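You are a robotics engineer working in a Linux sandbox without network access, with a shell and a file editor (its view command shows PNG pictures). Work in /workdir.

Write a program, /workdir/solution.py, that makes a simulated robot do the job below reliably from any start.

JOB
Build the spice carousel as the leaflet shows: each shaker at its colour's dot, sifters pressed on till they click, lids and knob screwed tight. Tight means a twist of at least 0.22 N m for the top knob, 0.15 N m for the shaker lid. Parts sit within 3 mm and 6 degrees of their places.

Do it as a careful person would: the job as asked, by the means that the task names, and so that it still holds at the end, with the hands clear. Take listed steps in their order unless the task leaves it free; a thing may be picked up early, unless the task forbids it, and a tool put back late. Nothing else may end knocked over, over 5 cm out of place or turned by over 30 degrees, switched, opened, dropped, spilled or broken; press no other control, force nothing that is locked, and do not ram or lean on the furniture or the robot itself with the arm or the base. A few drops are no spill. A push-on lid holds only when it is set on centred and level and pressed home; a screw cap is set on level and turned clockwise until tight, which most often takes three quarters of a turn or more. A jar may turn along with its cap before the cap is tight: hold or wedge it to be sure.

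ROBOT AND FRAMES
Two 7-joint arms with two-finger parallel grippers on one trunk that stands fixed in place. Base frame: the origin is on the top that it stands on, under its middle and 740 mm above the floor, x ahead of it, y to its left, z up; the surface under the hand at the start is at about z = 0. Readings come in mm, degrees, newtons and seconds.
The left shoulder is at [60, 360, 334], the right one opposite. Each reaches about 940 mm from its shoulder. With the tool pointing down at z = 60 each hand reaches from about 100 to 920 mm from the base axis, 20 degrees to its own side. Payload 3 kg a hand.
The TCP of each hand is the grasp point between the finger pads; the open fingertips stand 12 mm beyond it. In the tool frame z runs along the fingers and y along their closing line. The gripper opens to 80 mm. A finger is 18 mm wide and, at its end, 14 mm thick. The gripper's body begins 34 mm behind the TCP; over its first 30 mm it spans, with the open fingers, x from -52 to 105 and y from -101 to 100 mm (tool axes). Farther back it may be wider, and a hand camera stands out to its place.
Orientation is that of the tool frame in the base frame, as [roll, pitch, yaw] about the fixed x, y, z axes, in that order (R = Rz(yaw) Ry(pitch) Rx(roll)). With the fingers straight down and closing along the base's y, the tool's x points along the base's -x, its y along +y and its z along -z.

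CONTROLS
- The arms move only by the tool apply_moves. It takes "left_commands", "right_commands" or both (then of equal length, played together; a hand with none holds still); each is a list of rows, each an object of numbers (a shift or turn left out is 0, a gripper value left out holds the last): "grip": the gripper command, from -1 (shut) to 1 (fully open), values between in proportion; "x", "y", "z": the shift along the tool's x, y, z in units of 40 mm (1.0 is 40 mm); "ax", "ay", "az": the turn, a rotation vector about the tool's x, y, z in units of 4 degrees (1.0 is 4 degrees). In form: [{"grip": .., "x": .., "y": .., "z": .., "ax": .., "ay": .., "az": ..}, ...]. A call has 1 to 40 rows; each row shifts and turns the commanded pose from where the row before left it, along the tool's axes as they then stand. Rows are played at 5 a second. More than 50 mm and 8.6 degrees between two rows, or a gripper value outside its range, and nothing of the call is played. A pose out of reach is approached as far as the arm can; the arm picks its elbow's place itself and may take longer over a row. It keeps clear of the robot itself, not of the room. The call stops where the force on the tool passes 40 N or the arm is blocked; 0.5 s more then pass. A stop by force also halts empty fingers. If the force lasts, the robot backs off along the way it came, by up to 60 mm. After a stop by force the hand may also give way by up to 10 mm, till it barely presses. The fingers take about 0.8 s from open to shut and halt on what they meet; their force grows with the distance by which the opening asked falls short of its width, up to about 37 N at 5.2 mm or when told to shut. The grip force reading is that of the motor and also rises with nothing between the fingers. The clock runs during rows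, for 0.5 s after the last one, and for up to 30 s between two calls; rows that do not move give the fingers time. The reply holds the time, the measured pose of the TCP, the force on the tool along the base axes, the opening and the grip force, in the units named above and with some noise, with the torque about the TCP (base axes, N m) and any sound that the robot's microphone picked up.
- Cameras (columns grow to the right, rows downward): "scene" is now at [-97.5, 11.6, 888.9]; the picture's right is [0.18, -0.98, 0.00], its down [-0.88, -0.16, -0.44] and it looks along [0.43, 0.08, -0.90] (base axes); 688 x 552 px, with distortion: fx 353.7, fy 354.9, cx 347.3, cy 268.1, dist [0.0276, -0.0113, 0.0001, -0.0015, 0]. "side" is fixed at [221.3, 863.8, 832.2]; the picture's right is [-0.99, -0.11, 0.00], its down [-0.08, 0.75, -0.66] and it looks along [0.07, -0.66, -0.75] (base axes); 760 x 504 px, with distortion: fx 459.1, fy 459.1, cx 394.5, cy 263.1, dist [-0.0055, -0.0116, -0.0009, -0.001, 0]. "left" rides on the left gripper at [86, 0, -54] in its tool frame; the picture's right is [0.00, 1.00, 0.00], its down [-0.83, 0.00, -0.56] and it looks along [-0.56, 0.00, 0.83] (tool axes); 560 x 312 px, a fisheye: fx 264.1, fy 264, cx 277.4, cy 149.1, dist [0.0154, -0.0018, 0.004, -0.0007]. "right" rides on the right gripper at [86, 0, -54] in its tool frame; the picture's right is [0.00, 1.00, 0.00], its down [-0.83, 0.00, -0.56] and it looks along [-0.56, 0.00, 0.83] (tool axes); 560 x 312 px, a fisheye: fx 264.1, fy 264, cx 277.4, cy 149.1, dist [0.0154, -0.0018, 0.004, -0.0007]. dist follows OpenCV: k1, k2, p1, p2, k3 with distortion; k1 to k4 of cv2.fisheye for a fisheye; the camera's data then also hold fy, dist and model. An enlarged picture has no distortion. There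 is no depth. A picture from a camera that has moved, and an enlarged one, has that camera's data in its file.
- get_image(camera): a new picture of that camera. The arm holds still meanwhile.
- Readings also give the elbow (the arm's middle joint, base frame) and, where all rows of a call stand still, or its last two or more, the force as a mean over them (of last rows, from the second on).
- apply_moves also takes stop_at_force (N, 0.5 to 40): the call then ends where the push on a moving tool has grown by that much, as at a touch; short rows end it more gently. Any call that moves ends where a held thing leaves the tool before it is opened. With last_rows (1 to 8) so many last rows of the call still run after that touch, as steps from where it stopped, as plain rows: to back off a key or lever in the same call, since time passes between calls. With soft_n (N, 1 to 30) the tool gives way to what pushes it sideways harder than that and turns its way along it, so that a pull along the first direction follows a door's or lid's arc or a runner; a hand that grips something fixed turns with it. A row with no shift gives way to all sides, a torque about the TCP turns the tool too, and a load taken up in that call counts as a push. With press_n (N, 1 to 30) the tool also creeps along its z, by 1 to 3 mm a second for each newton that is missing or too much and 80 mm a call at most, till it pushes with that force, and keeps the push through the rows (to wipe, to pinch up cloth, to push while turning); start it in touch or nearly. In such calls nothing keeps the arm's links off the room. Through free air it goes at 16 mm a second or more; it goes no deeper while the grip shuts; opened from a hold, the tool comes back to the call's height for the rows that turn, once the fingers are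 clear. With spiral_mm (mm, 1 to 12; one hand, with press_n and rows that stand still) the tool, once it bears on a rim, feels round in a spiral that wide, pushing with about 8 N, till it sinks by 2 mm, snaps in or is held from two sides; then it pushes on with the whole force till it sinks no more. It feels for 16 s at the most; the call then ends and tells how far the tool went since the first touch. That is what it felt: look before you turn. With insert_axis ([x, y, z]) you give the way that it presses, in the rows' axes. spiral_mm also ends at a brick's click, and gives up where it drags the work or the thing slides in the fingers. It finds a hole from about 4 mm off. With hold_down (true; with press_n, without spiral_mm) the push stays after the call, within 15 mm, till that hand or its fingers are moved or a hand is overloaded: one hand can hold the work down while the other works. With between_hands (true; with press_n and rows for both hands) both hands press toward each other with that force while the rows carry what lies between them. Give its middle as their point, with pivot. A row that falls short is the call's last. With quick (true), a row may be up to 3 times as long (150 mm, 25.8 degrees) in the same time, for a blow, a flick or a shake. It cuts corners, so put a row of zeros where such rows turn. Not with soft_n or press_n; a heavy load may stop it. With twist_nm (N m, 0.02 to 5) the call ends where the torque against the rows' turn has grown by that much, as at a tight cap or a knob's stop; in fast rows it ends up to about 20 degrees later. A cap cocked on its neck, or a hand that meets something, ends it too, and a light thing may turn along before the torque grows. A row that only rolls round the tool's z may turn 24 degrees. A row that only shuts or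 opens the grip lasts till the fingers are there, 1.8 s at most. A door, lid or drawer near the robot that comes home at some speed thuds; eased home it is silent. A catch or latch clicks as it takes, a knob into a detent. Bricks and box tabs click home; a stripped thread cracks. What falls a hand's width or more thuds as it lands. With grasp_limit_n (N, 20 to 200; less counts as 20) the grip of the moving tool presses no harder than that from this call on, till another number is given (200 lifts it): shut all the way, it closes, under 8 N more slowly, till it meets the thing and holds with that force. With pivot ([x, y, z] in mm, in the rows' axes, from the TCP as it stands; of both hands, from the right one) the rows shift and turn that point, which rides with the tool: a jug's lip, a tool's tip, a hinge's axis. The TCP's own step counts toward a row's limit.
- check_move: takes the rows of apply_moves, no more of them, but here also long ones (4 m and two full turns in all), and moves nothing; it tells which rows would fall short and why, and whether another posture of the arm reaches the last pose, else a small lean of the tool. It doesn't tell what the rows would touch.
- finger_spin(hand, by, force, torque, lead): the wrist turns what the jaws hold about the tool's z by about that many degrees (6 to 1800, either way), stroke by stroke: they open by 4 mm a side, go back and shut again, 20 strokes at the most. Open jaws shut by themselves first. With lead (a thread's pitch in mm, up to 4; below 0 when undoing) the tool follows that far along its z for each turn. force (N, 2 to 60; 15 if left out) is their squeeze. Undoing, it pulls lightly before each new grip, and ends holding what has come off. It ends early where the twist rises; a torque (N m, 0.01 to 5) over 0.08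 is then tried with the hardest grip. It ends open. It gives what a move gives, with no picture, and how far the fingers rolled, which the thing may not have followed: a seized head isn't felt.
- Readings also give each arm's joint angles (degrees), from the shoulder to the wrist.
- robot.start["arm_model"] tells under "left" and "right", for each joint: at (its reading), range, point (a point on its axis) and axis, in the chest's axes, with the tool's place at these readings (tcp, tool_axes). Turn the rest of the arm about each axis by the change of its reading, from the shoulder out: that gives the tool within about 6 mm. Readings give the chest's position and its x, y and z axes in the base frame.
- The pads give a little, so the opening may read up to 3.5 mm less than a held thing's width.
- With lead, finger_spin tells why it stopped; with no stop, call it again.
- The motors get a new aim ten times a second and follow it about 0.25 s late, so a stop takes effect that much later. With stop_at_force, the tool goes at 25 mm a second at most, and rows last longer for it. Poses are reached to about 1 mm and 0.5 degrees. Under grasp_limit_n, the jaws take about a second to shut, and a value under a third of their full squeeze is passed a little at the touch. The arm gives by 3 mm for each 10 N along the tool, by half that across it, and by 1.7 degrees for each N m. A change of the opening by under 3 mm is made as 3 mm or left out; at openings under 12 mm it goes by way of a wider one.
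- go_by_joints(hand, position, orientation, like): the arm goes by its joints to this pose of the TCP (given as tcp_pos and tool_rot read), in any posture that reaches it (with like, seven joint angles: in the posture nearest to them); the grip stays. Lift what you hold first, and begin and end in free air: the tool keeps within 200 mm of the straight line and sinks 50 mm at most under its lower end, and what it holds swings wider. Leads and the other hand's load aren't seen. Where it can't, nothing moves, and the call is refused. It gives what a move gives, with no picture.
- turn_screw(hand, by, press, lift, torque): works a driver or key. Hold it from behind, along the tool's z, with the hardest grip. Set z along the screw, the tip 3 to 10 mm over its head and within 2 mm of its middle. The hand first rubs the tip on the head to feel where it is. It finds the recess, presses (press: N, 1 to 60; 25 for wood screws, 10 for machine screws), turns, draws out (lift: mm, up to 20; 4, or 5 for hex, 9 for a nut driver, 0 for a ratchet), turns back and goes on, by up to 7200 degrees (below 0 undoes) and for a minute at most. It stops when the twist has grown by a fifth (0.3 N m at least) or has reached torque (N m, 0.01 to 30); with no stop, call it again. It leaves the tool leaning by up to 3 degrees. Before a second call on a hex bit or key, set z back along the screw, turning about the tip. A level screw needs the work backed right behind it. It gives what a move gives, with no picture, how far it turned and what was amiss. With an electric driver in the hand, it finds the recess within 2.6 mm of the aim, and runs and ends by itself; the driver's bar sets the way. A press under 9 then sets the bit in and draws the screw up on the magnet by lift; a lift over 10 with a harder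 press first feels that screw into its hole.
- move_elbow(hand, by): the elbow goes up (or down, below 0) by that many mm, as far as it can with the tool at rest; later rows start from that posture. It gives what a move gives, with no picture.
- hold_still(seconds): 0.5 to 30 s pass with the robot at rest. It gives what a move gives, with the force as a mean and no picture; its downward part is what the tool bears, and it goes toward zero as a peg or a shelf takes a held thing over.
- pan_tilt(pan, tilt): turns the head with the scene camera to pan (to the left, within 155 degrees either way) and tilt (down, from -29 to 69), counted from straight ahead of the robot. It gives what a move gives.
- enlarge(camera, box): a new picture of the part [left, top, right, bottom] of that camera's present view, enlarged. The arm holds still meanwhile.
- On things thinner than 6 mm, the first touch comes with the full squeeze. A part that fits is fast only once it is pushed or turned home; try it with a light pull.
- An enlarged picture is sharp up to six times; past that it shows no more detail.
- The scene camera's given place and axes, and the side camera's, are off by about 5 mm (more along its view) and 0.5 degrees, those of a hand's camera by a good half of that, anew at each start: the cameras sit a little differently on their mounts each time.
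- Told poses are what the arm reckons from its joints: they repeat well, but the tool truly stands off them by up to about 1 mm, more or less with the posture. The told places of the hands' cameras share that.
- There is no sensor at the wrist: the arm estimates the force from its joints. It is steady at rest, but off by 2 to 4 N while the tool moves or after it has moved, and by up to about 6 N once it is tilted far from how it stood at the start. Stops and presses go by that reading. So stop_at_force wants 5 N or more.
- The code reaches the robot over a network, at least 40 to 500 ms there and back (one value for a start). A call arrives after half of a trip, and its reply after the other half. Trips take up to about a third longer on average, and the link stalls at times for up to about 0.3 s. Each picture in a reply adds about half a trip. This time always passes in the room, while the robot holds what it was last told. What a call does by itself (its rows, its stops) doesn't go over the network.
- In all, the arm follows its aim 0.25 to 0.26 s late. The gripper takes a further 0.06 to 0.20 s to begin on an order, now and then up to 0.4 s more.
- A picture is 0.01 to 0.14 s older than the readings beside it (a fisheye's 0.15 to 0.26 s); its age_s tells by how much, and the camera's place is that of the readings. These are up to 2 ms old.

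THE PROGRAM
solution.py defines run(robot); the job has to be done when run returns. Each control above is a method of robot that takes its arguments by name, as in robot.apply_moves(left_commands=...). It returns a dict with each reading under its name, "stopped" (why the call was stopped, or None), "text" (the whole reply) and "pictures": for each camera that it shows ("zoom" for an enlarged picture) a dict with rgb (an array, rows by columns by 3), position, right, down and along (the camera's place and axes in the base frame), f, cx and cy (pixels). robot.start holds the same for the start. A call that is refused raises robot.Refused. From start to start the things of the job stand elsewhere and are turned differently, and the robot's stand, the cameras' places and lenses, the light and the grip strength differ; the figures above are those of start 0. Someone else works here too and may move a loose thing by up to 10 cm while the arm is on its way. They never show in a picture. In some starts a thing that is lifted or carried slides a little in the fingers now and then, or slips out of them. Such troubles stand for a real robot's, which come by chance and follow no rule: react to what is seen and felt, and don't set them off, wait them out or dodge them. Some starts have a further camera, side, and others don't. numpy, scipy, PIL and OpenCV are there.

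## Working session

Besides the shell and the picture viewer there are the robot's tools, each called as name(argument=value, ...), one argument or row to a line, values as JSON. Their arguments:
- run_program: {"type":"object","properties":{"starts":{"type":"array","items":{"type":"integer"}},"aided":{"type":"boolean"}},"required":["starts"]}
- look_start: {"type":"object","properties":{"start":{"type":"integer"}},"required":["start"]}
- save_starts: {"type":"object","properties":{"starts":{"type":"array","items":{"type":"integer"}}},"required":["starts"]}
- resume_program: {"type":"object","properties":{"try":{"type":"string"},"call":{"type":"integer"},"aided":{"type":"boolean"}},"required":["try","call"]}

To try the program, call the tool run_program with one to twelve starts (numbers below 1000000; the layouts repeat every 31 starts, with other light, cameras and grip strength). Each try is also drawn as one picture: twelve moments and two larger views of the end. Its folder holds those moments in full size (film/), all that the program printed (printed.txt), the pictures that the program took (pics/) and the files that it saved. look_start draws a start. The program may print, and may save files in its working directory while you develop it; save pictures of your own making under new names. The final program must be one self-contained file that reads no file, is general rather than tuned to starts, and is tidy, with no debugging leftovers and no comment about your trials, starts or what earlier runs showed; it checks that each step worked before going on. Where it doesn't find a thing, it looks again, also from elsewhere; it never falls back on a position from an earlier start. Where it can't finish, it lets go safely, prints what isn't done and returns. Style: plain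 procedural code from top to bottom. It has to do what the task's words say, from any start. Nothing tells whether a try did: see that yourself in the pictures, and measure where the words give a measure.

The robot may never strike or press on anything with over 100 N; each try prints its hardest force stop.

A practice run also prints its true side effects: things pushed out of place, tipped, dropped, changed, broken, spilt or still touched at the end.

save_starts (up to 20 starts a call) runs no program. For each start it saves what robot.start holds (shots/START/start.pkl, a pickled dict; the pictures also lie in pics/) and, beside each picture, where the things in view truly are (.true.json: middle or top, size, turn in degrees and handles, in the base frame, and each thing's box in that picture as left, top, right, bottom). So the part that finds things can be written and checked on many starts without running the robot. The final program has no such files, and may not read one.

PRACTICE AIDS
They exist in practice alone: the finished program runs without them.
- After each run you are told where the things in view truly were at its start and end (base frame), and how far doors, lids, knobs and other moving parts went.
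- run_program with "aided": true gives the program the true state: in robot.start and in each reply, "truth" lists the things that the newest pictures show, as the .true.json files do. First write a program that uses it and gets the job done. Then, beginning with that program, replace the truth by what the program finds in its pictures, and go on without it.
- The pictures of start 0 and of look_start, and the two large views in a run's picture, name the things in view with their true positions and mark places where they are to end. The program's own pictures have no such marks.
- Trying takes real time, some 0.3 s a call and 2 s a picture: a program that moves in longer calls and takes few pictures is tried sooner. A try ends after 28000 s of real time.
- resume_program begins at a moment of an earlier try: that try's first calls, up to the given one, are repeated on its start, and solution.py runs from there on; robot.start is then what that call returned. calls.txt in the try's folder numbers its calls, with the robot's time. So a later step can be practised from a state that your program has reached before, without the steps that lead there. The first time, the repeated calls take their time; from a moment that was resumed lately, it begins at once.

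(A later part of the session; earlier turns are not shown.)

View /workdir/v/a.png

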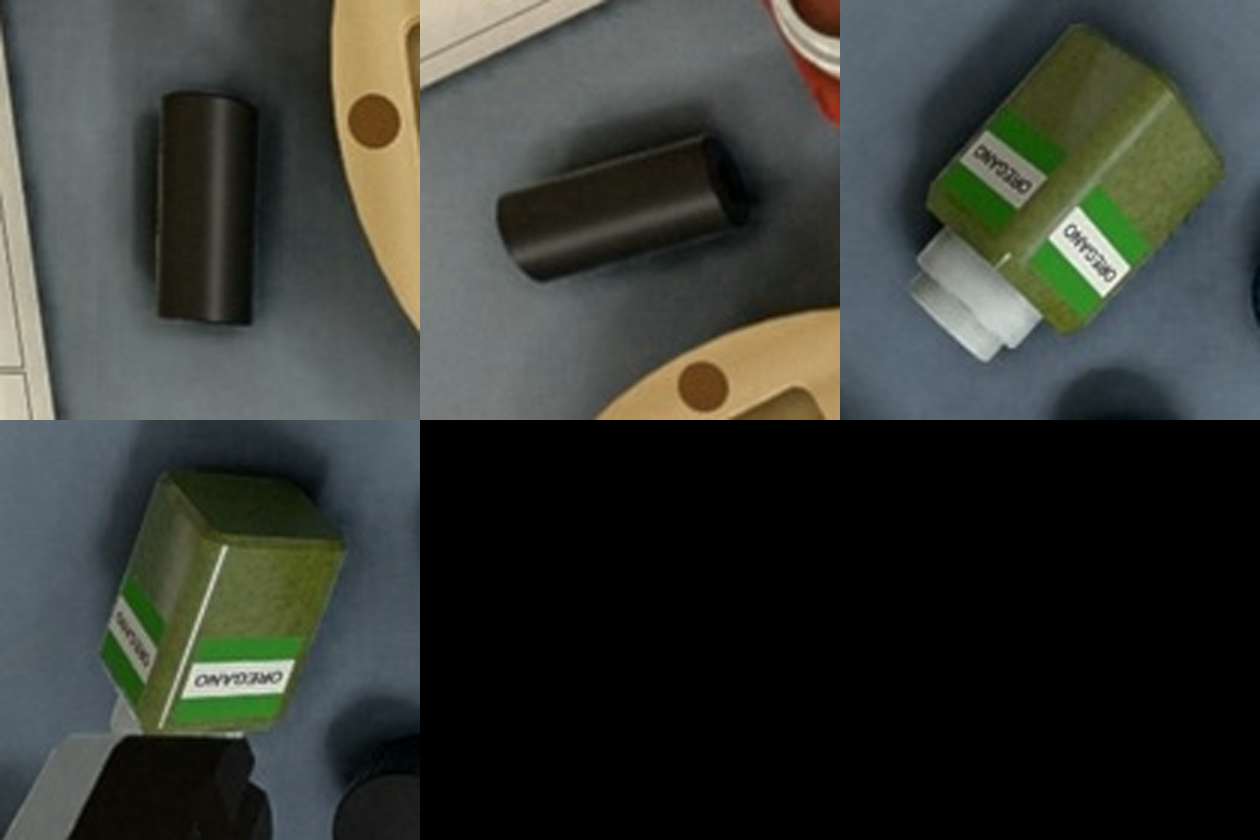

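```bash
cd /workdir && ls && wc -l src/* && cat src/p0* src/p1* src/p2*
```

```text
dev
mont.py
pics
runs
shots
solution.py
src
start0
v
  100 src/p0_head.py
  137 src/p1_geom.py
  183 src/p2_vision.py
  177 src/p3_robot.py
  241 src/p4_find.py
  311 src/p5_plan.py
  275 src/p6_look.py
  278 src/p7_work.py
  229 src/p8_job.py
 1931 total
"""Builds the spice carousel: foot, glide ring, rack, sleeve, knob, shakers, sifters, lids.

Lengths are mm and angles degrees. A pose is a 4 x 4 matrix in the base frame; a part's own
frame lies in the middle of its underside.
"""
import functools
import itertools

import cv2
import numpy as np
from scipy import ndimage
from scipy.optimize import least_squares
from scipy.spatial.transform import Rotation

HANDS = ('left', 'right')

# Each part as upright prisms: (half the straight side, corner radius, bottom, top).
BODY = {
    'foot': [(0, 64, 0, 14.3), (0, 5, 14.3, 143), (0, 4, 143, 156)],
    'ring': [(0, 26, 0, 9)],
    'rack': [(0, 107.8, 0, 30), (0, 15, 30, 62)],
    'sleeve': [(0, 13, 0, 60)],
    'knob': [(0, 17, 0, 24)],
    'shaker': [(15.5, 6.5, 0, 58), (0, 18, 58, 75.5), (0, 15, 75.5, 83)],
    'sifter': [(0, 18, 0, 10)],
    'lid': [(0, 21.8, 0, 24.8)],
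}
# Round edges that show in pictures: (radius, height).
RIMS = {
    'foot': [(63.3, 12.9), (61.5, 14.3), (63.7, 1)],
    'ring': [(26, 8.1), (25.1, 9), (5.3, 8.1), (6.1, 9), (26, 0.7)],
    'rack': [(107.8, 30), (14.9, 61.3), (14.1, 62.1), (5.5, 61.3), (6.3, 62.1)],
    'sleeve': [(13, 59.2), (12.1, 60), (5.5, 59.2), (6.3, 60), (13, 0.7)],
    'knob': [(17, 22.8), (15.7, 24.1), (17, 0.8)],
    'shaker': [(14.9, 82.3), (14.2, 83.1), (12.5, 83.1), (18, 74.7), (16.8, 75.8), (18, 63.2)],
    'sifter': [(18, 8.7), (16.8, 10), (18, 0.5), (2, 10)],
    'lid': [(21.6, 23.9), (20.5, 24.8), (21.8, 0.5)],
}
# Colours on circles round a part's axis: (radius, height, brightness, warmth) against the table's.
# Large parts come first, as a piece of one may look like a small one.
LOOKS = {
    'rack': [(40, 30, (0.6, 2.6), (0.45, 1.3))],
    'foot': [(45, 14.3, (0.6, 2.0), (0.1, 0.45))],
    'shaker': [(6, 76, (0.2, 2.4), (0.45, 4)), (16, 75, (0.6, 3.5), (0.05, 1.2))],
    'ring': [(18, 9, (1.25, 3.5), (0.1, 0.45)), (9, 9, (1.25, 3.5), (0.1, 0.45))],
    'lid': [(14, 24.8, (0, 0.5), (-4, 4))],
    'sleeve': [(9.5, 60, (0, 0.5), (-4, 4))],
    'sifter': [(5, 10, (1.25, 3.5), (0.1, 0.45)), (14.5, 10, (1.25, 3.5), (0.1, 0.45)), (0.3, 10, (0, 1.1), (-4, 4))],
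    'knob': [(10, 24, (0.45, 2.6), (0, 0.5)), (0.3, 24, (0.45, 3), (-0.1, 0.5))],
}
RADIUS = {kind: 1.414 * prisms[0][0] + prisms[0][1] for kind, prisms in BODY.items()}
HEIGHT = {kind: prisms[-1][3] for kind, prisms in BODY.items()}
SYMMETRY = dict.fromkeys(BODY, 0) | {'shaker': 90, 'rack': 72}
# The spices' colours: of a label's bands against its white, and of a dot against the rack's wood.
BANDS = {'paprika': (0.93, 0.5, 0.05), 'oregano': (0.18, 0.6, 0.12), 'garlic': (0.93, 0.81, 0.05),
         'chilli': (0.75, 0.13, 0.08), 'cumin': (0.44, 0.27, 0.08)}
DOTS = {'paprika': (1.11, 0.71, 0.2), 'oregano': (0.29, 0.82, 0.33), 'garlic': (1.15, 1.11, 0.18),
        'chilli': (0.93, 0.29, 0.33), 'cumin': (0.56, 0.42, 0.26)}
COUNT = dict.fromkeys(BODY, 1) | {'shaker': 5, 'sifter': 5, 'lid': 5}

# Where the fingers take each part: (height, width).
GRIP = {'foot': (128, 10), 'ring': (13.5, 51), 'rack': (58, 29.5), 'sleeve': (54, 25), 'knob': (16, 33.5),
        'shaker': (76, 35.5), 'sifter': (14.5, 35.5), 'lid': (22, 43)}
# The leaflet's steps in their order. For each part: the one that bears it, the height of its seat
# on that, how far above the seat it first meets something, how far above it may be let go, and the
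# leans that suit the hand. For threads: pitch, length in degrees, twist to apply, longest stroke.
SLIGHT, OUTWARDS = (0, -12, 12, -25, 25), (12, 20, 28)
ANY_LEAN = SLIGHT + (-35, 31, -45, 45, -50)
FIT = {
    'ring': dict(on='foot', seat=14.3, meets=142, rests=122, leans=SLIGHT),
    'rack': dict(on='foot', seat=23.3, meets=133, rests=50, leans=SLIGHT),
    'sleeve': dict(on='rack', seat=62, meets=71, rests=0, leans=SLIGHT),
    'knob': dict(on='sleeve', seat=60, meets=11.5, rests=8, leans=(0, 12),
                 pitch=1.25, thread=2160, torque=0.38, stroke=240),
    'shaker': dict(on='rack', seat=6, meets=24, rests=0, leans=OUTWARDS),
    'sifter': dict(on='shaker', seat=75.5, meets=7.5, rests=3, leans=OUTWARDS),
    'lid': dict(on='sifter', seat=-11, meets=21, rests=4.4, leans=OUTWARDS,
                pitch=2.5, thread=540, torque=0.28, stroke=100),
}
POCKET_RADIUS, DOT_RADIUS = 66.1, 98.4
SHOULDER = 63.2                              # of a shaker, below its neck
LEAFLET_SLOPE = 61
WRIST_GIVE, ARM_GIVE = 1.7, 0.3              # degrees for each N m, mm for each N
LOWEST_OVER_ROD = 125.5                      # of the TCP, with the palm clear of the rod's tip
TABLE_X, TABLE_Y = (-40, 820), (-700, 900)   # where parts are looked for
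PARK = {'left': ((290, 700, 400), 240), 'right': ((430, -330, 400), 180)}

# The hand camera's nominal place in the tool frame.
CAMERA_PLACE, CAMERA_TURN = (86.4, 0, -54.35), (-34.25, 0, 90.08)

bot = {}      # the robot, its newest readings and what is known of the table
hands = {}    # for each hand: its arm, camera, commanded pose and what it holds
things = []   # the parts that have been found
room = []     # fixed obstacles


class Setback(Exception):
    """A step has not worked and has to be tried anew."""


# ---------------------------------------------------------------- geometry

def shift(x=0.0, y=0.0, z=0.0):
    pose = np.eye(4)
    pose[:3, 3] = x, y, z
    return pose


def turn(x=0.0, y=0.0, z=0.0):
    """The pose that turns by this rotation vector."""
    pose = np.eye(4)
    pose[:3, :3] = cv2.Rodrigues(np.radians([x, y, z], dtype=float))[0]
    return pose


def pose_of(position, angles):
    pose = shift(*position)
    pose[:3, :3] = Rotation.from_euler('xyz', angles, degrees=True).as_matrix()
    return pose


def inverse(pose):
    back = np.eye(4)
    back[:3, :3] = pose[:3, :3].T
    back[:3, 3] = -pose[:3, 3] @ pose[:3, :3]
    return back


def carry(pose, points):
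    """Points of the pose's own frame, in the frame that the pose is given in."""
    return np.asarray(points, float) @ pose[:3, :3].T + pose[:3, 3]


def rotation_vector(pose):
    return Rotation.from_matrix(pose[:3, :3]).as_rotvec(degrees=True)


def length(vectors):
    return np.sqrt(np.sum(np.square(vectors), axis=-1))


def unit(vectors):
    return vectors / (length(vectors)[..., None] + 1e-12)


def wrap(angle, period=360):
    return (angle + period / 2) % period - period / 2


def bearing(vector):
    return np.degrees(np.arctan2(vector[1], vector[0]))


def towards(angle):
    """Level unit vectors with these bearings."""
    angle = np.radians(angle)
    return np.stack([np.cos(angle), np.sin(angle), 0 * angle], -1)


def tilt_of(pose):
    return np.degrees(np.arccos(np.clip(pose[2, 2], -1, 1)))


def upright(pose):
    return shift(*pose[:3, 3]) @ turn(z=bearing(pose[:3, 0]))


def spun(pose, centre, angle):
    """The pose, turned about the vertical through a point."""
    return shift(*centre[:2]) @ turn(z=angle) @ shift(-centre[0], -centre[1]) @ pose


def hand_pose(position, heading, lean=0.0):
    """Fingers down, the camera's side towards the heading and, with lean, lowered."""
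    return shift(*position) @ turn(z=heading) @ turn(x=180) @ turn(y=-lean)


def heading_of(pose):
    return bearing(pose[:3, 1]) + 90


def lean_of(pose):
    return np.degrees(np.arctan2(-pose[2, 0], -pose[2, 2]))


def solid(pose, low, high, radius=0.0):
    """A box between two corners, its upright edges rounded outwards by the radius."""
    low, high = np.array(low, float), np.array(high, float)
    return inverse(pose @ shift(*(low + high) / 2)), np.abs(high - low) / 2, radius


def part_solids(kind, pose):
    return [solid(pose, (-half, -half, bottom), (half, half, top), radius)
            for half, radius, bottom, top in BODY[kind]]


def distance(points, solids):
    """Each point's distance from the nearest solid, negative inside it."""
    nearest = np.full(np.shape(points)[:-1], 1e3)
    for into, half, radius in solids:
        out = np.abs(carry(into, points)) - half
        x, y, z = out[..., 0], out[..., 1], out[..., 2]
        side = np.hypot(np.maximum(x, 0), np.maximum(y, 0)) + np.minimum(np.maximum(x, y), 0) - radius
        away = np.hypot(np.maximum(side, 0), np.maximum(z, 0)) + np.minimum(np.maximum(side, z), 0)
        nearest = np.minimum(nearest, away)
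    return nearest


def hand_boxes(gap):
    """The fingers, palm, cable box, camera and wrist as pairs of corners in the tool frame."""
    boxes = [((-23, -101, -46), (23, 101, -34)), ((-30, -101, -105), (30, 101, -46)),
             ((-52, -17, -82), (-30, 17, -45)), ((74, -17, -82), (104, 17, -52)),
             ((88, -17, -52), (96, 17, -50)), ((30, -10, -98), (82, 10, -68)),
             ((-46, -92, -200), (46, 46, -105))]
    for side in (-1, 1):
        for thick, back, front in ((14, 0, 12), (19, -12, 0), (26, -34, -12)):
            boxes.append(((-9.5, side * gap / 2, back), (9.5, side * (gap / 2 + thick), front)))
    return boxes


def hand_solids(pose, gap):
    return [solid(pose, low, high) for low, high in hand_boxes(gap)]


def outline(half, radius, count):
    """Points and tangents round a square with rounded corners, or round a circle."""
    normal = towards((np.arange(count) + 0.5) * 360 / count)
    points, tangents = radius * normal + half * np.sign(normal), np.cross([0, 0, 1], normal)
    if half:
        sides = towards(np.arange(4) * 90.0).repeat(count, 0)
        along = np.cross([0, 0, 1], sides)
        steps = np.tile(np.linspace(-half, half, count), 4)[:, None]
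        points = np.vstack([points, (half + radius) * sides + steps * along])
        tangents = np.vstack([tangents, along])
    return points, tangents


# ---------------------------------------------------------------- measuring in pictures

def project(picture, points):
    seen = carry(inverse(picture['camera']), points)
    return seen[..., :2] / np.maximum(seen[..., 2:], 1.0) * picture['f'] + picture['centre']


def sample(image, pixels):
    """The image's values at these pixels; zero outside."""
    flat = pixels.reshape(-1, 2).astype(np.float32)
    count = len(flat)
    flat = np.resize(flat, (count // 1000 + 1, 1000, 2))
    values = cv2.remap(image, flat, None, cv2.INTER_LINEAR)
    return values.reshape(flat.shape[0] * 1000, -1)[:count].reshape(pixels.shape[:-1] + image.shape[2:])


def inside(picture, pixels, border=3):
    size = np.array(picture['rgb'].shape[1::-1])
    return np.all((pixels > border) & (pixels < size - 1 - border), axis=-1)


def edge_field(rgb):
    """Edge strength with its direction as a doubled angle, so that either contrast counts alike."""
    smooth = cv2.GaussianBlur(np.sqrt(rgb.astype(np.float32) + 4), (0, 0), 1.0)
    across, down = cv2.Sobel(smooth, -1, 1, 0) / 8, cv2.Sobel(smooth, -1, 0, 1) / 8
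    field = np.dstack([(across ** 2 - down ** 2).sum(2), (2 * across * down).sum(2)])
    return field / (np.sqrt(length(field))[..., None] + 1e-6)


def levelled(field):
    """The field with strong and faint edges brought near to each other."""
    return field / (length(field)[..., None] + 0.15)


def doubled(normals):
    return np.stack([normals[..., 0] ** 2 - normals[..., 1] ** 2, 2 * normals[..., 0] * normals[..., 1]], -1)


def visible(picture, points, solids):
    """Which points lie in the picture with nothing between them and the camera."""
    way = picture['camera'][:3, 3] - points
    reach = np.minimum(1.2 * 1.19 ** np.arange(29), length(way)[:, None] - 30)
    along = points[:, None] + unit(way)[:, None] * reach[..., None]
    return inside(picture, project(picture, points)) & (distance(along, solids).min(1) > -0.45)


def part_edges(kind, eye):
    """Points and tangents of a part's edges as seen from the eye, all in its own frame."""
    pieces = []
    for radius, height in RIMS[kind]:
        points, tangents = outline(0, radius, int(np.clip(4 * radius, 12, 120)))
        pieces.append((points + [0, 0, height], tangents))
    for half, radius, bottom, top in BODY[kind]:
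        if top - bottom > 11 and kind != 'rack':
            for side in (-1, 1):
                corner = half * np.sign(towards(bearing(eye) + side * 90))
                way = eye[:2] - corner[:2]
                graze = bearing(way) + side * np.degrees(np.arccos(radius / max(length(way), radius)))
                heights = np.linspace(bottom + 2, top - 2, int(min(top - bottom, 60) / 1.5))[:, None]
                if length(way) > 1.5 * radius:
                    pieces.append((corner + radius * towards(graze) + heights * [0, 0, 1], 0 * heights + [0, 0, 1]))
    if kind == 'shaker':
        for height in (1.0, 58):
            points, tangents = outline(15.5, 6.5, 16)
            pieces.append((points + [0, 0, height], tangents))
        for height in (38, 48.7):
            points, tangents = outline(14, 8, 16)
            pieces.append((points[16:] + [0, 0, height], tangents[16:]))
    if kind == 'rack':
        for pocket in range(5):
            for (points, tangents), radius in ((outline(18.2, 5, 14), POCKET_RADIUS), (outline(0, 6.3, 12), DOT_RADIUS)):
                place = turn(z=72 * pocket) @ shift(radius, 0, 30)
                pieces.append((carry(place, points), tangents @ place[:3, :3].T))
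    return np.vstack([piece[0] for piece in pieces]), np.vstack([piece[1] for piece in pieces])


def edges_in_view(picture, kind, pose, others=()):
    points, tangents = part_edges(kind, carry(inverse(pose), picture['camera'][:3, 3]))
    shown = visible(picture, carry(pose, points), part_solids(kind, pose) + picture['hand'] + list(others))
    return points[shown], tangents[shown]


def image_edges(picture, pose, points, tangents):
    """Pixels and image normals of edge points."""
    pixels = project(picture, carry(pose, points))
    along = unit(project(picture, carry(pose, points + 0.05 * tangents)) - pixels)
    return pixels, along[:, ::-1] * [1, -1]


def agreement(picture, pose, edges):
    """From 0 to 1: how much of the edges shows where the pose has it."""
    if len(edges[0]) < 12:
        return 0.0
    pixels, normals = image_edges(picture, pose, *edges)
    field = sample(levelled(picture['field']), pixels)
    return float(np.mean(np.sum(field * doubled(normals), -1)))


def coarse_match(picture, edges, poses, axes, reach):
    """The best of the poses, each slid up to reach along the two axes, and its worth."""
    centre = carry(poses[0], edges[0].mean(0))
    scale = picture['f'] / length(centre - picture['camera'][:3, 3])
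    step = max(reach / 14, 1.5 / scale)
    blurred = cv2.GaussianBlur(levelled(picture['field']), (0, 0), 0.5 * step * scale)
    steps = np.arange(-np.ceil(reach / step), np.ceil(reach / step) + 1) * step
    slides = np.array([pair for pair in itertools.product(steps, steps) if length(pair) <= reach + step]) @ axes
    points, tangents = (values[::len(values) // 250 + 1] for values in edges)
    best = (-1, poses[0])
    for pose in poses:
        normals = image_edges(picture, pose, points, tangents)[1]
        pixels = project(picture, carry(pose, points) + slides[:, None])
        worth = np.sum(sample(blurred, pixels) * doubled(normals), -1).mean(1)
        if worth.max() > best[0]:
            best = (worth.max(), shift(*slides[worth.argmax()]) @ pose)
    return best[1], step


def nudged(pose, middle, change):
    """The pose shifted by the first three values and turned about the middle by the last three."""
    return shift(*(middle + change[:3])) @ turn(*change[3:]) @ shift(*-middle) @ pose


def refine(views, pose, freedom, start=1.0):
    """Draws the pose onto the edges of (picture, edges) pairs.

    Each row of freedom is a shift and turn by which the pose may plausibly be wrong;
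    start is how far from their places the edges are first looked for.
    """
    middle = carry(pose, np.vstack([edges[0] for _, edges in views]).mean(0))
    freedom = np.array(freedom, float)
    amount = np.zeros(len(freedom))
    taps = np.linspace(-2.5, 2.5, 21)
    for width in np.r_[np.geomspace(start, 0.12, 9), 0.12, 0.12, 0.12]:
        normal_matrix, pull = np.eye(len(amount)), -amount
        for picture, edges in views:
            now = nudged(pose, middle, amount @ freedom)
            pixels, normals = image_edges(picture, now, *edges)
            slopes = np.stack([np.sum((project(picture, carry(nudged(now, middle, 0.01 * row), edges[0])) - pixels)
                                      * normals, -1) / 0.01 for row in freedom], 1)
            spread = max(1.3, width * picture['f'] / length(middle - picture['camera'][:3, 3]))
            field = sample(picture['field'], pixels[:, None] + spread * taps[:, None] * normals[:, None])
            strength = np.maximum(2 * np.sum(field * doubled(normals)[:, None], -1) - length(field), 0)
            weights = strength ** 2 * np.exp(-taps ** 2 / 2)
            offsets = spread * (weights @ taps) / (weights.sum(1) + 1e-9)
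            trust = weights.max(1) / (weights.max(1) + 0.12 ** 2) / (2 * spread) ** 2
            normal_matrix = normal_matrix + slopes.T @ (trust[:, None] * slopes)
            pull = pull + slopes.T @ (trust * offsets) * 1.4
        amount = amount + np.linalg.solve(normal_matrix, pull)
    return nudged(pose, middle, amount @ freedom)


def standing_freedom(kind, height=1.0):
    """The ways in which an upright part may be off."""
    rows = [[10, 0, 0, 0, 0, 0], [0, 10, 0, 0, 0, 0], [0, 0, height, 0, 0, 0]]
    return rows + [[0, 0, 0, 0, 0, 10]] if kind in ('shaker', 'rack') else rows


def match_standing(picture, kind, guess, reach, swing=0, others=(), riders=()):
    """An upright part's pose within reach and swing of the guess, and how well it agrees.

    The other solids hide it from where they are; the riders move along with it.
    """
    def edges_at(pose):
        moved = [(into @ guess @ inverse(pose), half, radius) for into, half, radius in riders]
        return edges_in_view(picture, kind, pose, [*others, *moved])

    pose, edges = guess, edges_at(guess)
    for _ in range(3):
        if len(edges[0]) < 12:
            return guess, 0.0
        turns = np.linspace(-swing, swing, 2 * int(swing / max(reach / 8, 1.5) + 0.99) + 1)
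        poses = [pose @ turn(z=angle) for angle in turns]
        pose, step = coarse_match(picture, edges, poses, np.eye(3)[:2], reach)
        edges = edges_at(pose)
        if reach < 6:
            break
        reach, swing = 2 * step, min(swing, 6)
    if len(edges[0]) < 12:
        return guess, 0.0
    pose = refine([(picture, edges)], pose, standing_freedom(kind), max(step, 0.5))
    return pose, agreement(picture, pose, edges)
```

```bash
cd /workdir && cat src/p3* src/p4*
```

```text
# ---------------------------------------------------------------- talking to the robot

def call(control, **arguments):
    reply = getattr(bot['robot'], control)(**arguments)
    bot.update(reply)
    bot['heard'] += ''.join(line for line in reply['text'].splitlines() if line.startswith('heard'))
    return reply


def tool(hand):
    return pose_of(bot[hand + '_tcp_pos'], bot[hand + '_tool_rot'])


def gap_of(hand):
    return bot[hand + '_finger_gap']


def push_of(hand):
    """The force with which the tool bears down."""
    return bot[hand + '_wrist_force'][2]


def joints_of(hand):
    return np.array(bot[hand + '_joint angles'])


def set_up(robot):
    for store in (bot, hands, things, room):
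        store.clear()
    bot.update(robot.start, robot=robot, heard='', head_error=np.eye(4), site=None, barred=[])
    chest = np.array(bot['chest position'], float)
    for hand in HANDS:
        model = bot['arm_model'][hand]
        flange = shift(*(chest + model['tcp']))
        flange[:3, :3] = Rotation.from_matrix(np.transpose(model['tool_axes'])).as_matrix()
        hands[hand] = dict(at=np.array(model['at']), limits=np.array(model['range']), flange=flange,
                           points=chest + model['point'], axes=unit(np.array(model['axis'])),
                           shoulder=chest + model['point'][0], lens=robot.start['pictures'][hand],
                           mount=np.zeros(6), aim=tool(hand), load=None)
        hands[hand]['parked'] = arm_solids(hand, posture(hand, hand_pose(*PARK[hand]))[0])


def forward(hand, joints):
    """The tool's pose at these joint angles, and a point and the axis of each joint."""
    arm = hands[hand]
    turns = Rotation.from_rotvec(arm['axes'] * (joints - arm['at'])[:, None], degrees=True).as_matrix()
    pose, points, axes = np.eye(4), np.zeros((7, 3)), np.zeros((7, 3))
    for index in range(7):
        points[index] = carry(pose, arm['points'][index])
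        axes[index] = pose[:3, :3] @ arm['axes'][index]
        pose[:3, :3] = pose[:3, :3] @ turns[index]
        pose[:3, 3] = points[index] - pose[:3, :3] @ arm['points'][index]
    return pose @ arm['flange'], points, axes


def posture(hand, pose, near=None):
    """Joint angles for a pose with the elbow up, and the degrees left to the nearest joint limit."""
    arm = hands[hand]
    if near is None:
        swing = bearing(pose[:3, 3] - arm['shoulder'])
        roll = np.sign(arm['axes'][6, 2]) * wrap(heading_of(pose) - swing - 180)
        near = [np.sign(arm['axes'][0, 2]) * swing, 10, 0, 120, 0, 50, roll]
    joints, free = np.array(near, float), [0, 1, 3, 4, 5, 6]
    for _ in range(30):
        now, points, axes = forward(hand, joints)
        error = np.r_[pose[:3, 3] - now[:3, 3], 300 * cv2.Rodrigues(pose[:3, :3] @ now[:3, :3].T)[0].ravel()]
        if length(error) < 0.5:
            middle = arm['limits'][6].mean()
            joints[6] = middle + wrap(joints[6] - middle)
            spare = np.minimum(joints - arm['limits'][:, 0], arm['limits'][:, 1] - joints)
            return joints, min(spare.min(), (joints[3] - 40) / 2)
        slopes = np.r_[np.cross(axes, now[:3, 3] - points).T, 300 * axes.T][:, free]
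        step = np.degrees(np.linalg.solve(slopes.T @ slopes + 100 * np.eye(6), slopes.T @ error))
        joints[free] += step * min(1, 25 / np.abs(step).max())
    return joints, -90.0


def arm_solids(hand, joints):
    pose, points, axes = forward(hand, joints)
    links = [(points[1] - 80 * axes[1], points[1] + 80 * axes[1], 95), (points[1], points[2], 85),
             (points[3] - 60 * axes[3], points[3] + 60 * axes[3], 80), (points[3], points[4], 75),
             (points[4], carry(pose, [0, 0, -200]), 70), (carry(pose, [0, 0, -150]), carry(pose, [0, 0, -40]), 110)]
    solids = []
    for start, end, radius in links:
        way = end - start
        along = shift(*start) @ turn(z=bearing(way)) @ turn(y=bearing([way[2], length(way[:2])]))
        solids.append(solid(along, (0, 0, -55), (0, 0, length(way) + 55), radius))
    return solids


def blend(start, goal, share):
    pose = start @ turn(*share * rotation_vector(inverse(start) @ goal))
    pose[:3, 3] += share * (goal[:3, 3] - start[:3, 3])
    return pose


def rows_through(start, poses, stride):
    rows = []
    for goal in poses:
        step = inverse(start) @ goal
        count = int(max(length(step[:3, 3]) / stride, length(rotation_vector(step)) / 8.3)) + 1
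        stations = [blend(start, goal, index / count) for index in range(count + 1)]
        for before, after in zip(stations, stations[1:]):
            step = inverse(before) @ after
            values = np.r_[step[:3, 3] / 40, rotation_vector(step) / 4]
            rows.append(dict(zip(('x', 'y', 'z', 'ax', 'ay', 'az'), values.tolist())))
        start = goal
    return rows


def note_aim(hand, meant):
    """Keeps track of the pose from which the next rows will start."""
    now = tool(hand)
    off = inverse(meant) @ now
    settled = length(off[:3, 3]) < 0.9 and length(rotation_vector(off)) < 0.3 and not bot['stopped']
    hands[hand]['aim'] = blend(meant, now, 0.35) if settled else now


def move(hand, poses, gap=None, stride=48, rest=0, **options):
    """Leads the tool through the poses and rests for some rows; tells why it stopped, or None."""
    start = hands[hand]['aim']
    rows = rows_through(start, poses, stride) + [{'z': 0.0} for _ in range(rest)]
    if gap is not None:
        rows = rows or [{}]
        rows[0]['grip'] = float(np.clip(gap / 40 - 1, -1, 1))
    for first in range(0, len(rows), 40):
        if call('apply_moves', **{hand + '_commands': rows[first:first + 40]}, **options)['stopped']:
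            break
    note_aim(hand, poses[-1] if poses else start)
    return bot['stopped']


def picture_from(shot, camera, solids):
    return dict(rgb=shot['rgb'], camera=camera, f=shot['f'], centre=np.array([shot['cx'], shot['cy']]),
                field=edge_field(shot['rgb']), hand=solids)


def told_camera(shot):
    camera = shift(*shot['position'])
    camera[:3, :3] = Rotation.from_matrix(np.c_[shot['right'], shot['down'], shot['along']]).as_matrix()
    return camera


def mounted_camera(pose, told, mount):
    """A hand camera's true pose, from the tool's pose, the told axes and the mount's error."""
    axes = inverse(pose) @ told
    axes[:3, 3] = 0
    return pose @ shift(*(CAMERA_PLACE + mount[:3])) @ turn(*mount[3:]) @ axes


def snap(hand, point, radius):
    """An enlarged picture from a hand's camera of what lies within the radius of a point."""
    pose, lens = tool(hand), hands[hand]['lens']
    seen = carry(inverse(pose @ pose_of(CAMERA_PLACE, CAMERA_TURN)), point)
    size = np.array(lens['rgb'].shape[1::-1])
    middle = [lens['cx'], lens['cy']] + lens['f'] * np.arctan2(length(seen[:2]), seen[2]) * unit(seen[:2])
    half = np.clip(lens['f'] * np.arcsin(min(radius / length(seen), 0.95)), 46, size[0] / 2)
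    low = np.clip(middle - half, 0, np.maximum(size - 2 * half, 0))
    box = np.r_[low, np.minimum(low + 2 * half, size)].astype(int).tolist()
    shot = call('enlarge', camera=hand, box=box)['pictures']['zoom']
    told = told_camera(shot)
    picture = picture_from(shot, mounted_camera(pose, told, hands[hand]['mount']), hand_solids(pose, gap_of(hand)))
    return dict(picture, tool=pose, told=told)


def scene_snap(point, radius):
    """An enlarged picture from the head of what lies within the radius of a point."""
    lens = bot['robot'].start['pictures']['scene']
    seen = carry(inverse(told_camera(lens)), point)
    size = np.array(lens['rgb'].shape[1::-1])
    middle = [lens['cx'], lens['cy']] + lens['f'] * seen[:2] / seen[2]
    half = np.minimum(lens['f'] * radius / seen[2] * size / size[1], size / 2)
    low = np.clip(middle - half, 0, size - 2 * half)
    shot = call('enlarge', camera='scene', box=np.r_[low, low + 2 * half].astype(int).tolist())['pictures']['zoom']
    return picture_from(shot, bot['head_error'] @ told_camera(shot), [])


# ---------------------------------------------------------------- finding things

def plan_view(picture, height, step=1.0):
    """The picture redrawn on a level plane: colours, what is in view, and each cell's place."""
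    x, y = np.meshgrid(np.arange(*TABLE_X, 20.0), np.arange(*TABLE_Y, 20.0), indexing='ij')
    shown = inside(picture, project(picture, np.dstack([x, y, 0 * x + height])))
    if not shown.any():
        shown[0, 0] = True
    x, y = np.meshgrid(np.arange(x[shown].min() - 20, x[shown].max() + 20, step),
                       np.arange(y[shown].min() - 20, y[shown].max() + 20, step), indexing='ij')
    places = np.dstack([x, y, 0 * x + height])
    pixels = project(picture, places).astype(np.float32)
    scale = picture['f'] / max(picture['camera'][2, 3] - height, 50)
    smooth = cv2.GaussianBlur(picture['rgb'], (0, 0), max(0.3, 0.35 * scale * step))
    colours = cv2.remap(smooth, pixels, None, cv2.INTER_LINEAR, borderMode=cv2.BORDER_REPLICATE)
    return colours, inside(picture, pixels), places


def round_edges(view, radius):
    """Places in a plan view round which an edge runs at this radius."""
    field, shown, places = view
    span = np.arange(-int(radius + 4), int(radius + 4) + 1)
    offsets = np.dstack(np.meshgrid(span, span)).astype(np.float32)
    band = np.exp(-((length(offsets) - radius) / (1 + radius / 70)) ** 2 / 2)
    kernel = doubled(unit(offsets)) * (band / band.sum())[..., None]
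    worth = sum(cv2.filter2D(field[..., part] * shown, -1, kernel[..., part], borderType=cv2.BORDER_CONSTANT)
                for part in (0, 1))
    peaks = (worth == cv2.dilate(worth, np.ones((15, 15)))) & (worth > 0.27)
    return places[peaks][np.argsort(-worth[peaks])[:12]]


def colours_at(picture, points):
    pixels = project(picture, points)
    return sample(picture['rgb'], pixels)[inside(picture, pixels)].astype(float) + 2


def colour_round(picture, pose, radius, height):
    """The median colour on a circle round a part's axis."""
    colours = colours_at(picture, carry(pose, outline(0, radius, 36)[0] + [0, 0, height]))
    return np.median(colours, 0) if len(colours) else np.ones(3)


def tint(colours):
    """Red against green and green against blue, as logarithms."""
    return -np.diff(np.log(colours), axis=-1)


def table_colour(picture):
    """The commonest colour on the bluish side of what lies where the table is."""
    colours, shown, _ = plan_view(picture, 0, 6.0)
    colours = colours[shown].astype(float) + 2
    colours = colours[colours.max(1) > 35]
    if len(colours) < 20:
        return np.full(3, 128.0)
    warmth = tint(colours).sum(1)
    return np.median(colours[warmth <= np.percentile(warmth, 25)], 0)


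def like_table(colours, table):
    brightness = np.log(colours.mean(-1) / table.mean())
    return (length(tint(colours) - tint(table)) < 0.1) & (brightness > -1.0) & (brightness < 0.45)


def bare_share(picture, pose, radius, table):
    """The share of a circle on the table that shows the table's colour."""
    colours = colours_at(picture, carry(pose, outline(0, radius, 36)[0]))
    return like_table(colours, table).mean() if len(colours) else 0.0


def looks_like(picture, circles, pose, table):
    for radius, height, brightness, warmth in circles:
        colour = colour_round(picture, pose, radius, height)
        if not (brightness[0] < colour.mean() / table.mean() < brightness[1]
                and warmth[0] < np.sum(tint(colour) - tint(table)) < warmth[1]):
            return False
    return True


def spice_of(colour, known):
    """The spice with this colour, or None if none is near it."""
    name = min(known, key=lambda name: length(colour - known[name]))
    return name if length(colour - known[name]) < 0.25 else None


def read_label(picture, pose, screens):
    """The spice of a shaker, by the label that faces the camera; None if that is hidden."""
    face = pose @ turn(z=90 * round(bearing(carry(inverse(pose), picture['camera'][:3, 3])) / 90))
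    bands, white = (carry(face, list(itertools.product([22], range(-12, 13), heights)))
                    for heights in ((33, 35, 51.5, 53.5), (39.5, 40.5, 46.5, 47.5)))
    if not visible(picture, np.vstack([bands, white]), screens + picture['hand']).all():
        return None
    return spice_of(np.median(colours_at(picture, bands), 0) / np.percentile(colours_at(picture, white), 75, 0), BANDS)


def read_dots(picture, pose, screens):
    """For each spice, the number of the rack's pocket with its dot; None if one is not clear."""
    dots = [pose @ turn(z=72 * pocket) @ shift(DOT_RADIUS, 0, 30) for pocket in range(5)]
    if not visible(picture, np.array([dot[:3, 3] for dot in dots]), screens + picture['hand']).all():
        return None
    names = [spice_of(colour_round(picture, dot, 3, 0) / colour_round(picture, dot, 8.3, 0), DOTS) for dot in dots]
    return {name: pocket for pocket, name in enumerate(names)} if set(names) == set(DOTS) else None


def covered(picture, solids, margin=0.0):
    """A mask of the pixels in which the solids show."""
    mask = np.zeros(picture['rgb'].shape[:2], np.uint8)
    round_about = outline(0, 1, 12)[0]
    for into, half, radius in solids:
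        rim = (radius + margin) * round_about + np.sign(round_about) * half
        corners = carry(inverse(into), np.vstack([rim + [0, 0, half[2]], rim - [0, 0, half[2]]]))
        corners = corners[carry(inverse(picture['camera']), corners)[:, 2] > 5]
        if len(corners):
            cv2.fillConvexPoly(mask, cv2.convexHull(project(picture, corners).astype(np.int32)), 1)
    return mask


def solids_of(some):
    return [piece for thing in some for piece in part_solids(thing['kind'], thing['pose'])]


def top_of(kind, pose):
    return carry(pose, [0, 0, RIMS[kind][0][1]])


def scan(picture, screens):
    """The parts that stand on the table in a picture, where no screen hides it."""
    table, hidden, found = table_colour(picture), covered(picture, screens), []
    for kind, circles in LOOKS.items():
        if kind not in due():
            continue
        radius, height = RIMS[kind][0]
        colours, shown, places = plan_view(picture, height)
        for place in round_edges((levelled(edge_field(colours)), shown, places), radius):
            guess, others = shift(*place[:2]), solids_of(found)
            if (sample(hidden, project(picture, guess[:3, 3])) or not looks_like(picture, circles, guess, table)
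                    or bare_share(picture, guess, 1.15 * RADIUS[kind] + 10, table) < 0.25
                    or distance(guess[:3, 3] + [0, 0, 5], others) < RADIUS[kind] - 6
                    or not visible(picture, place[None], others)[0]):
                continue
            pose, worth = match_standing(picture, kind, guess, 4, SYMMETRY[kind] / 2, others)
            if worth > 0.5:
                found.append(dict(kind=kind, pose=pose, fitted=False,
                                  blur=length(place - picture['camera'][:3, 3]) / worth))
    return found


def loose(kind=None):
    return [thing for thing in things if not thing['fitted'] and kind in (None, thing['kind'])]


def fitted(kind=None):
    return [thing for thing in things if thing['fitted'] and kind in (None, thing['kind'])]


def base_part():
    """The fitted part by which the carousel is best seen."""
    return (fitted('rack') or fitted('foot'))[0]


def due():
    """The kinds of parts that are still to be fitted, in the leaflet's order."""
    return [kind for kind in ('foot', *FIT) if len(fitted(kind)) < COUNT[kind]]


def forget(thing):
    things[:] = [other for other in things if other is not thing]


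def lose_sight_of(thing):
    bot['last seen'] = place_of(thing) * [1, 1, 0]
    forget(thing)


def place_of(thing):
    return thing['pose'][:3, 3]


def apart(point, other):
    """The level distance between points."""
    return length((np.asarray(point) - other)[..., :2])


def take_in(picture):
    """Brings the list of loose things up to date with a picture."""
    table, limits = table_colour(picture), bot['table']
    for old in loose():
        radius, height = RIMS[old['kind']][0]
        if (inside(picture, project(picture, top_of(old['kind'], old['pose'])), 12)
                and bare_share(picture, old['pose'] @ shift(z=height), 0.6 * radius, table) > 0.75):
            forget(old)
    for new in scan(picture, room + picture['hand'] + solids_of(fitted())):
        x, y, _ = place_of(new)
        rivals = [old for old in loose()
                  if apart(place_of(old), place_of(new)) < 0.75 * (RADIUS[old['kind']] + RADIUS[new['kind']])]
        if (x < limits['back'] and limits['right'] < y < limits['left']
                and all(new['blur'] < 1.5 * old['blur'] for old in rivals)):
            for old in rivals:
                forget(old)
            things.append(dict(new, seen=bot['time_s']))


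def find_leaflet(picture):
    """The pose of the bright sheet that leans at the back of the table."""
    def border(inset):
        up, across = np.linspace(10, 250, 16), np.linspace(inset - 210, 210 - inset, 24)
        return np.vstack([np.c_[0 * across + inset, across], np.c_[up, 0 * up + across[0]],
                          np.c_[up, 0 * up + across[-1]]]) @ np.eye(3)[:2]

    light = np.log(cv2.GaussianBlur(picture['rgb'].min(2).astype(np.float32), (0, 0), 1) + 20)
    slides = np.array(list(itertools.product(range(400, 700, 6), range(-300, 600, 6), [10])), float)
    best = (-9, None)
    for yaw in range(-12, 13, 2):
        pose = turn(z=yaw) @ turn(y=-LEAFLET_SLOPE)
        inner, outer = (sample(light, project(picture, carry(pose, border(inset)) + slides[:, None]))
                        for inset in (6, -6))
        worth = np.clip(inner - outer, -0.4, 0.4).mean(1)
        if worth.max() > best[0]:
            best = (worth.max(), shift(*slides[worth.argmax()]) @ pose)
    return best[1]


def map_room(picture):
    """Notes the bare table, and the walls, leaflet, mast and arm bases as obstacles."""
    colours, shown, places = plan_view(picture, 0, 5.0)
    bare = ndimage.binary_opening(like_table(colours + 2.0, table_colour(picture)) & shown, iterations=3)
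    back = places[bare.sum(1) > 30, 0, 0].max()
    right, left = places[0, bare.sum(0) > 30, 1][[0, -1]]
    bot['table'] = dict(back=back, right=right, left=left, places=places[::4, ::4].reshape(-1, 3),
                        bare=5 * ndimage.distance_transform_edt(bare)[::4, ::4].ravel())
    base = np.eye(4)
    room[:] = [solid(base, (back, -1500, 0), (back + 100, 1500, 1200)),
               solid(base, (-500, right - 140, 0), (1000, right - 40, 1200)),
               solid(find_leaflet(picture), (-4, -214, -40), (300, 214, 3)),
               solid(base, (0, 0, 0), (0, 0, 48), 49), solid(base, (-45, -26, 48), (45, 26, 88)),
               solid(base, (-110, -26, 88), (75, 26, 110)),
               solid(shift(8, 0, 110) @ turn(y=-9), (0, 0, 0), (0, 0, 760), 18)]
    for hand in HANDS:
        foot = shift(*hands[hand]['shoulder'][:2]) @ shift(-5)
        room.extend([solid(foot, (0, 0, 0), (0, 0, 140), 114), solid(foot, (0, 0, 140), (0, 0, 400), 95)])
```

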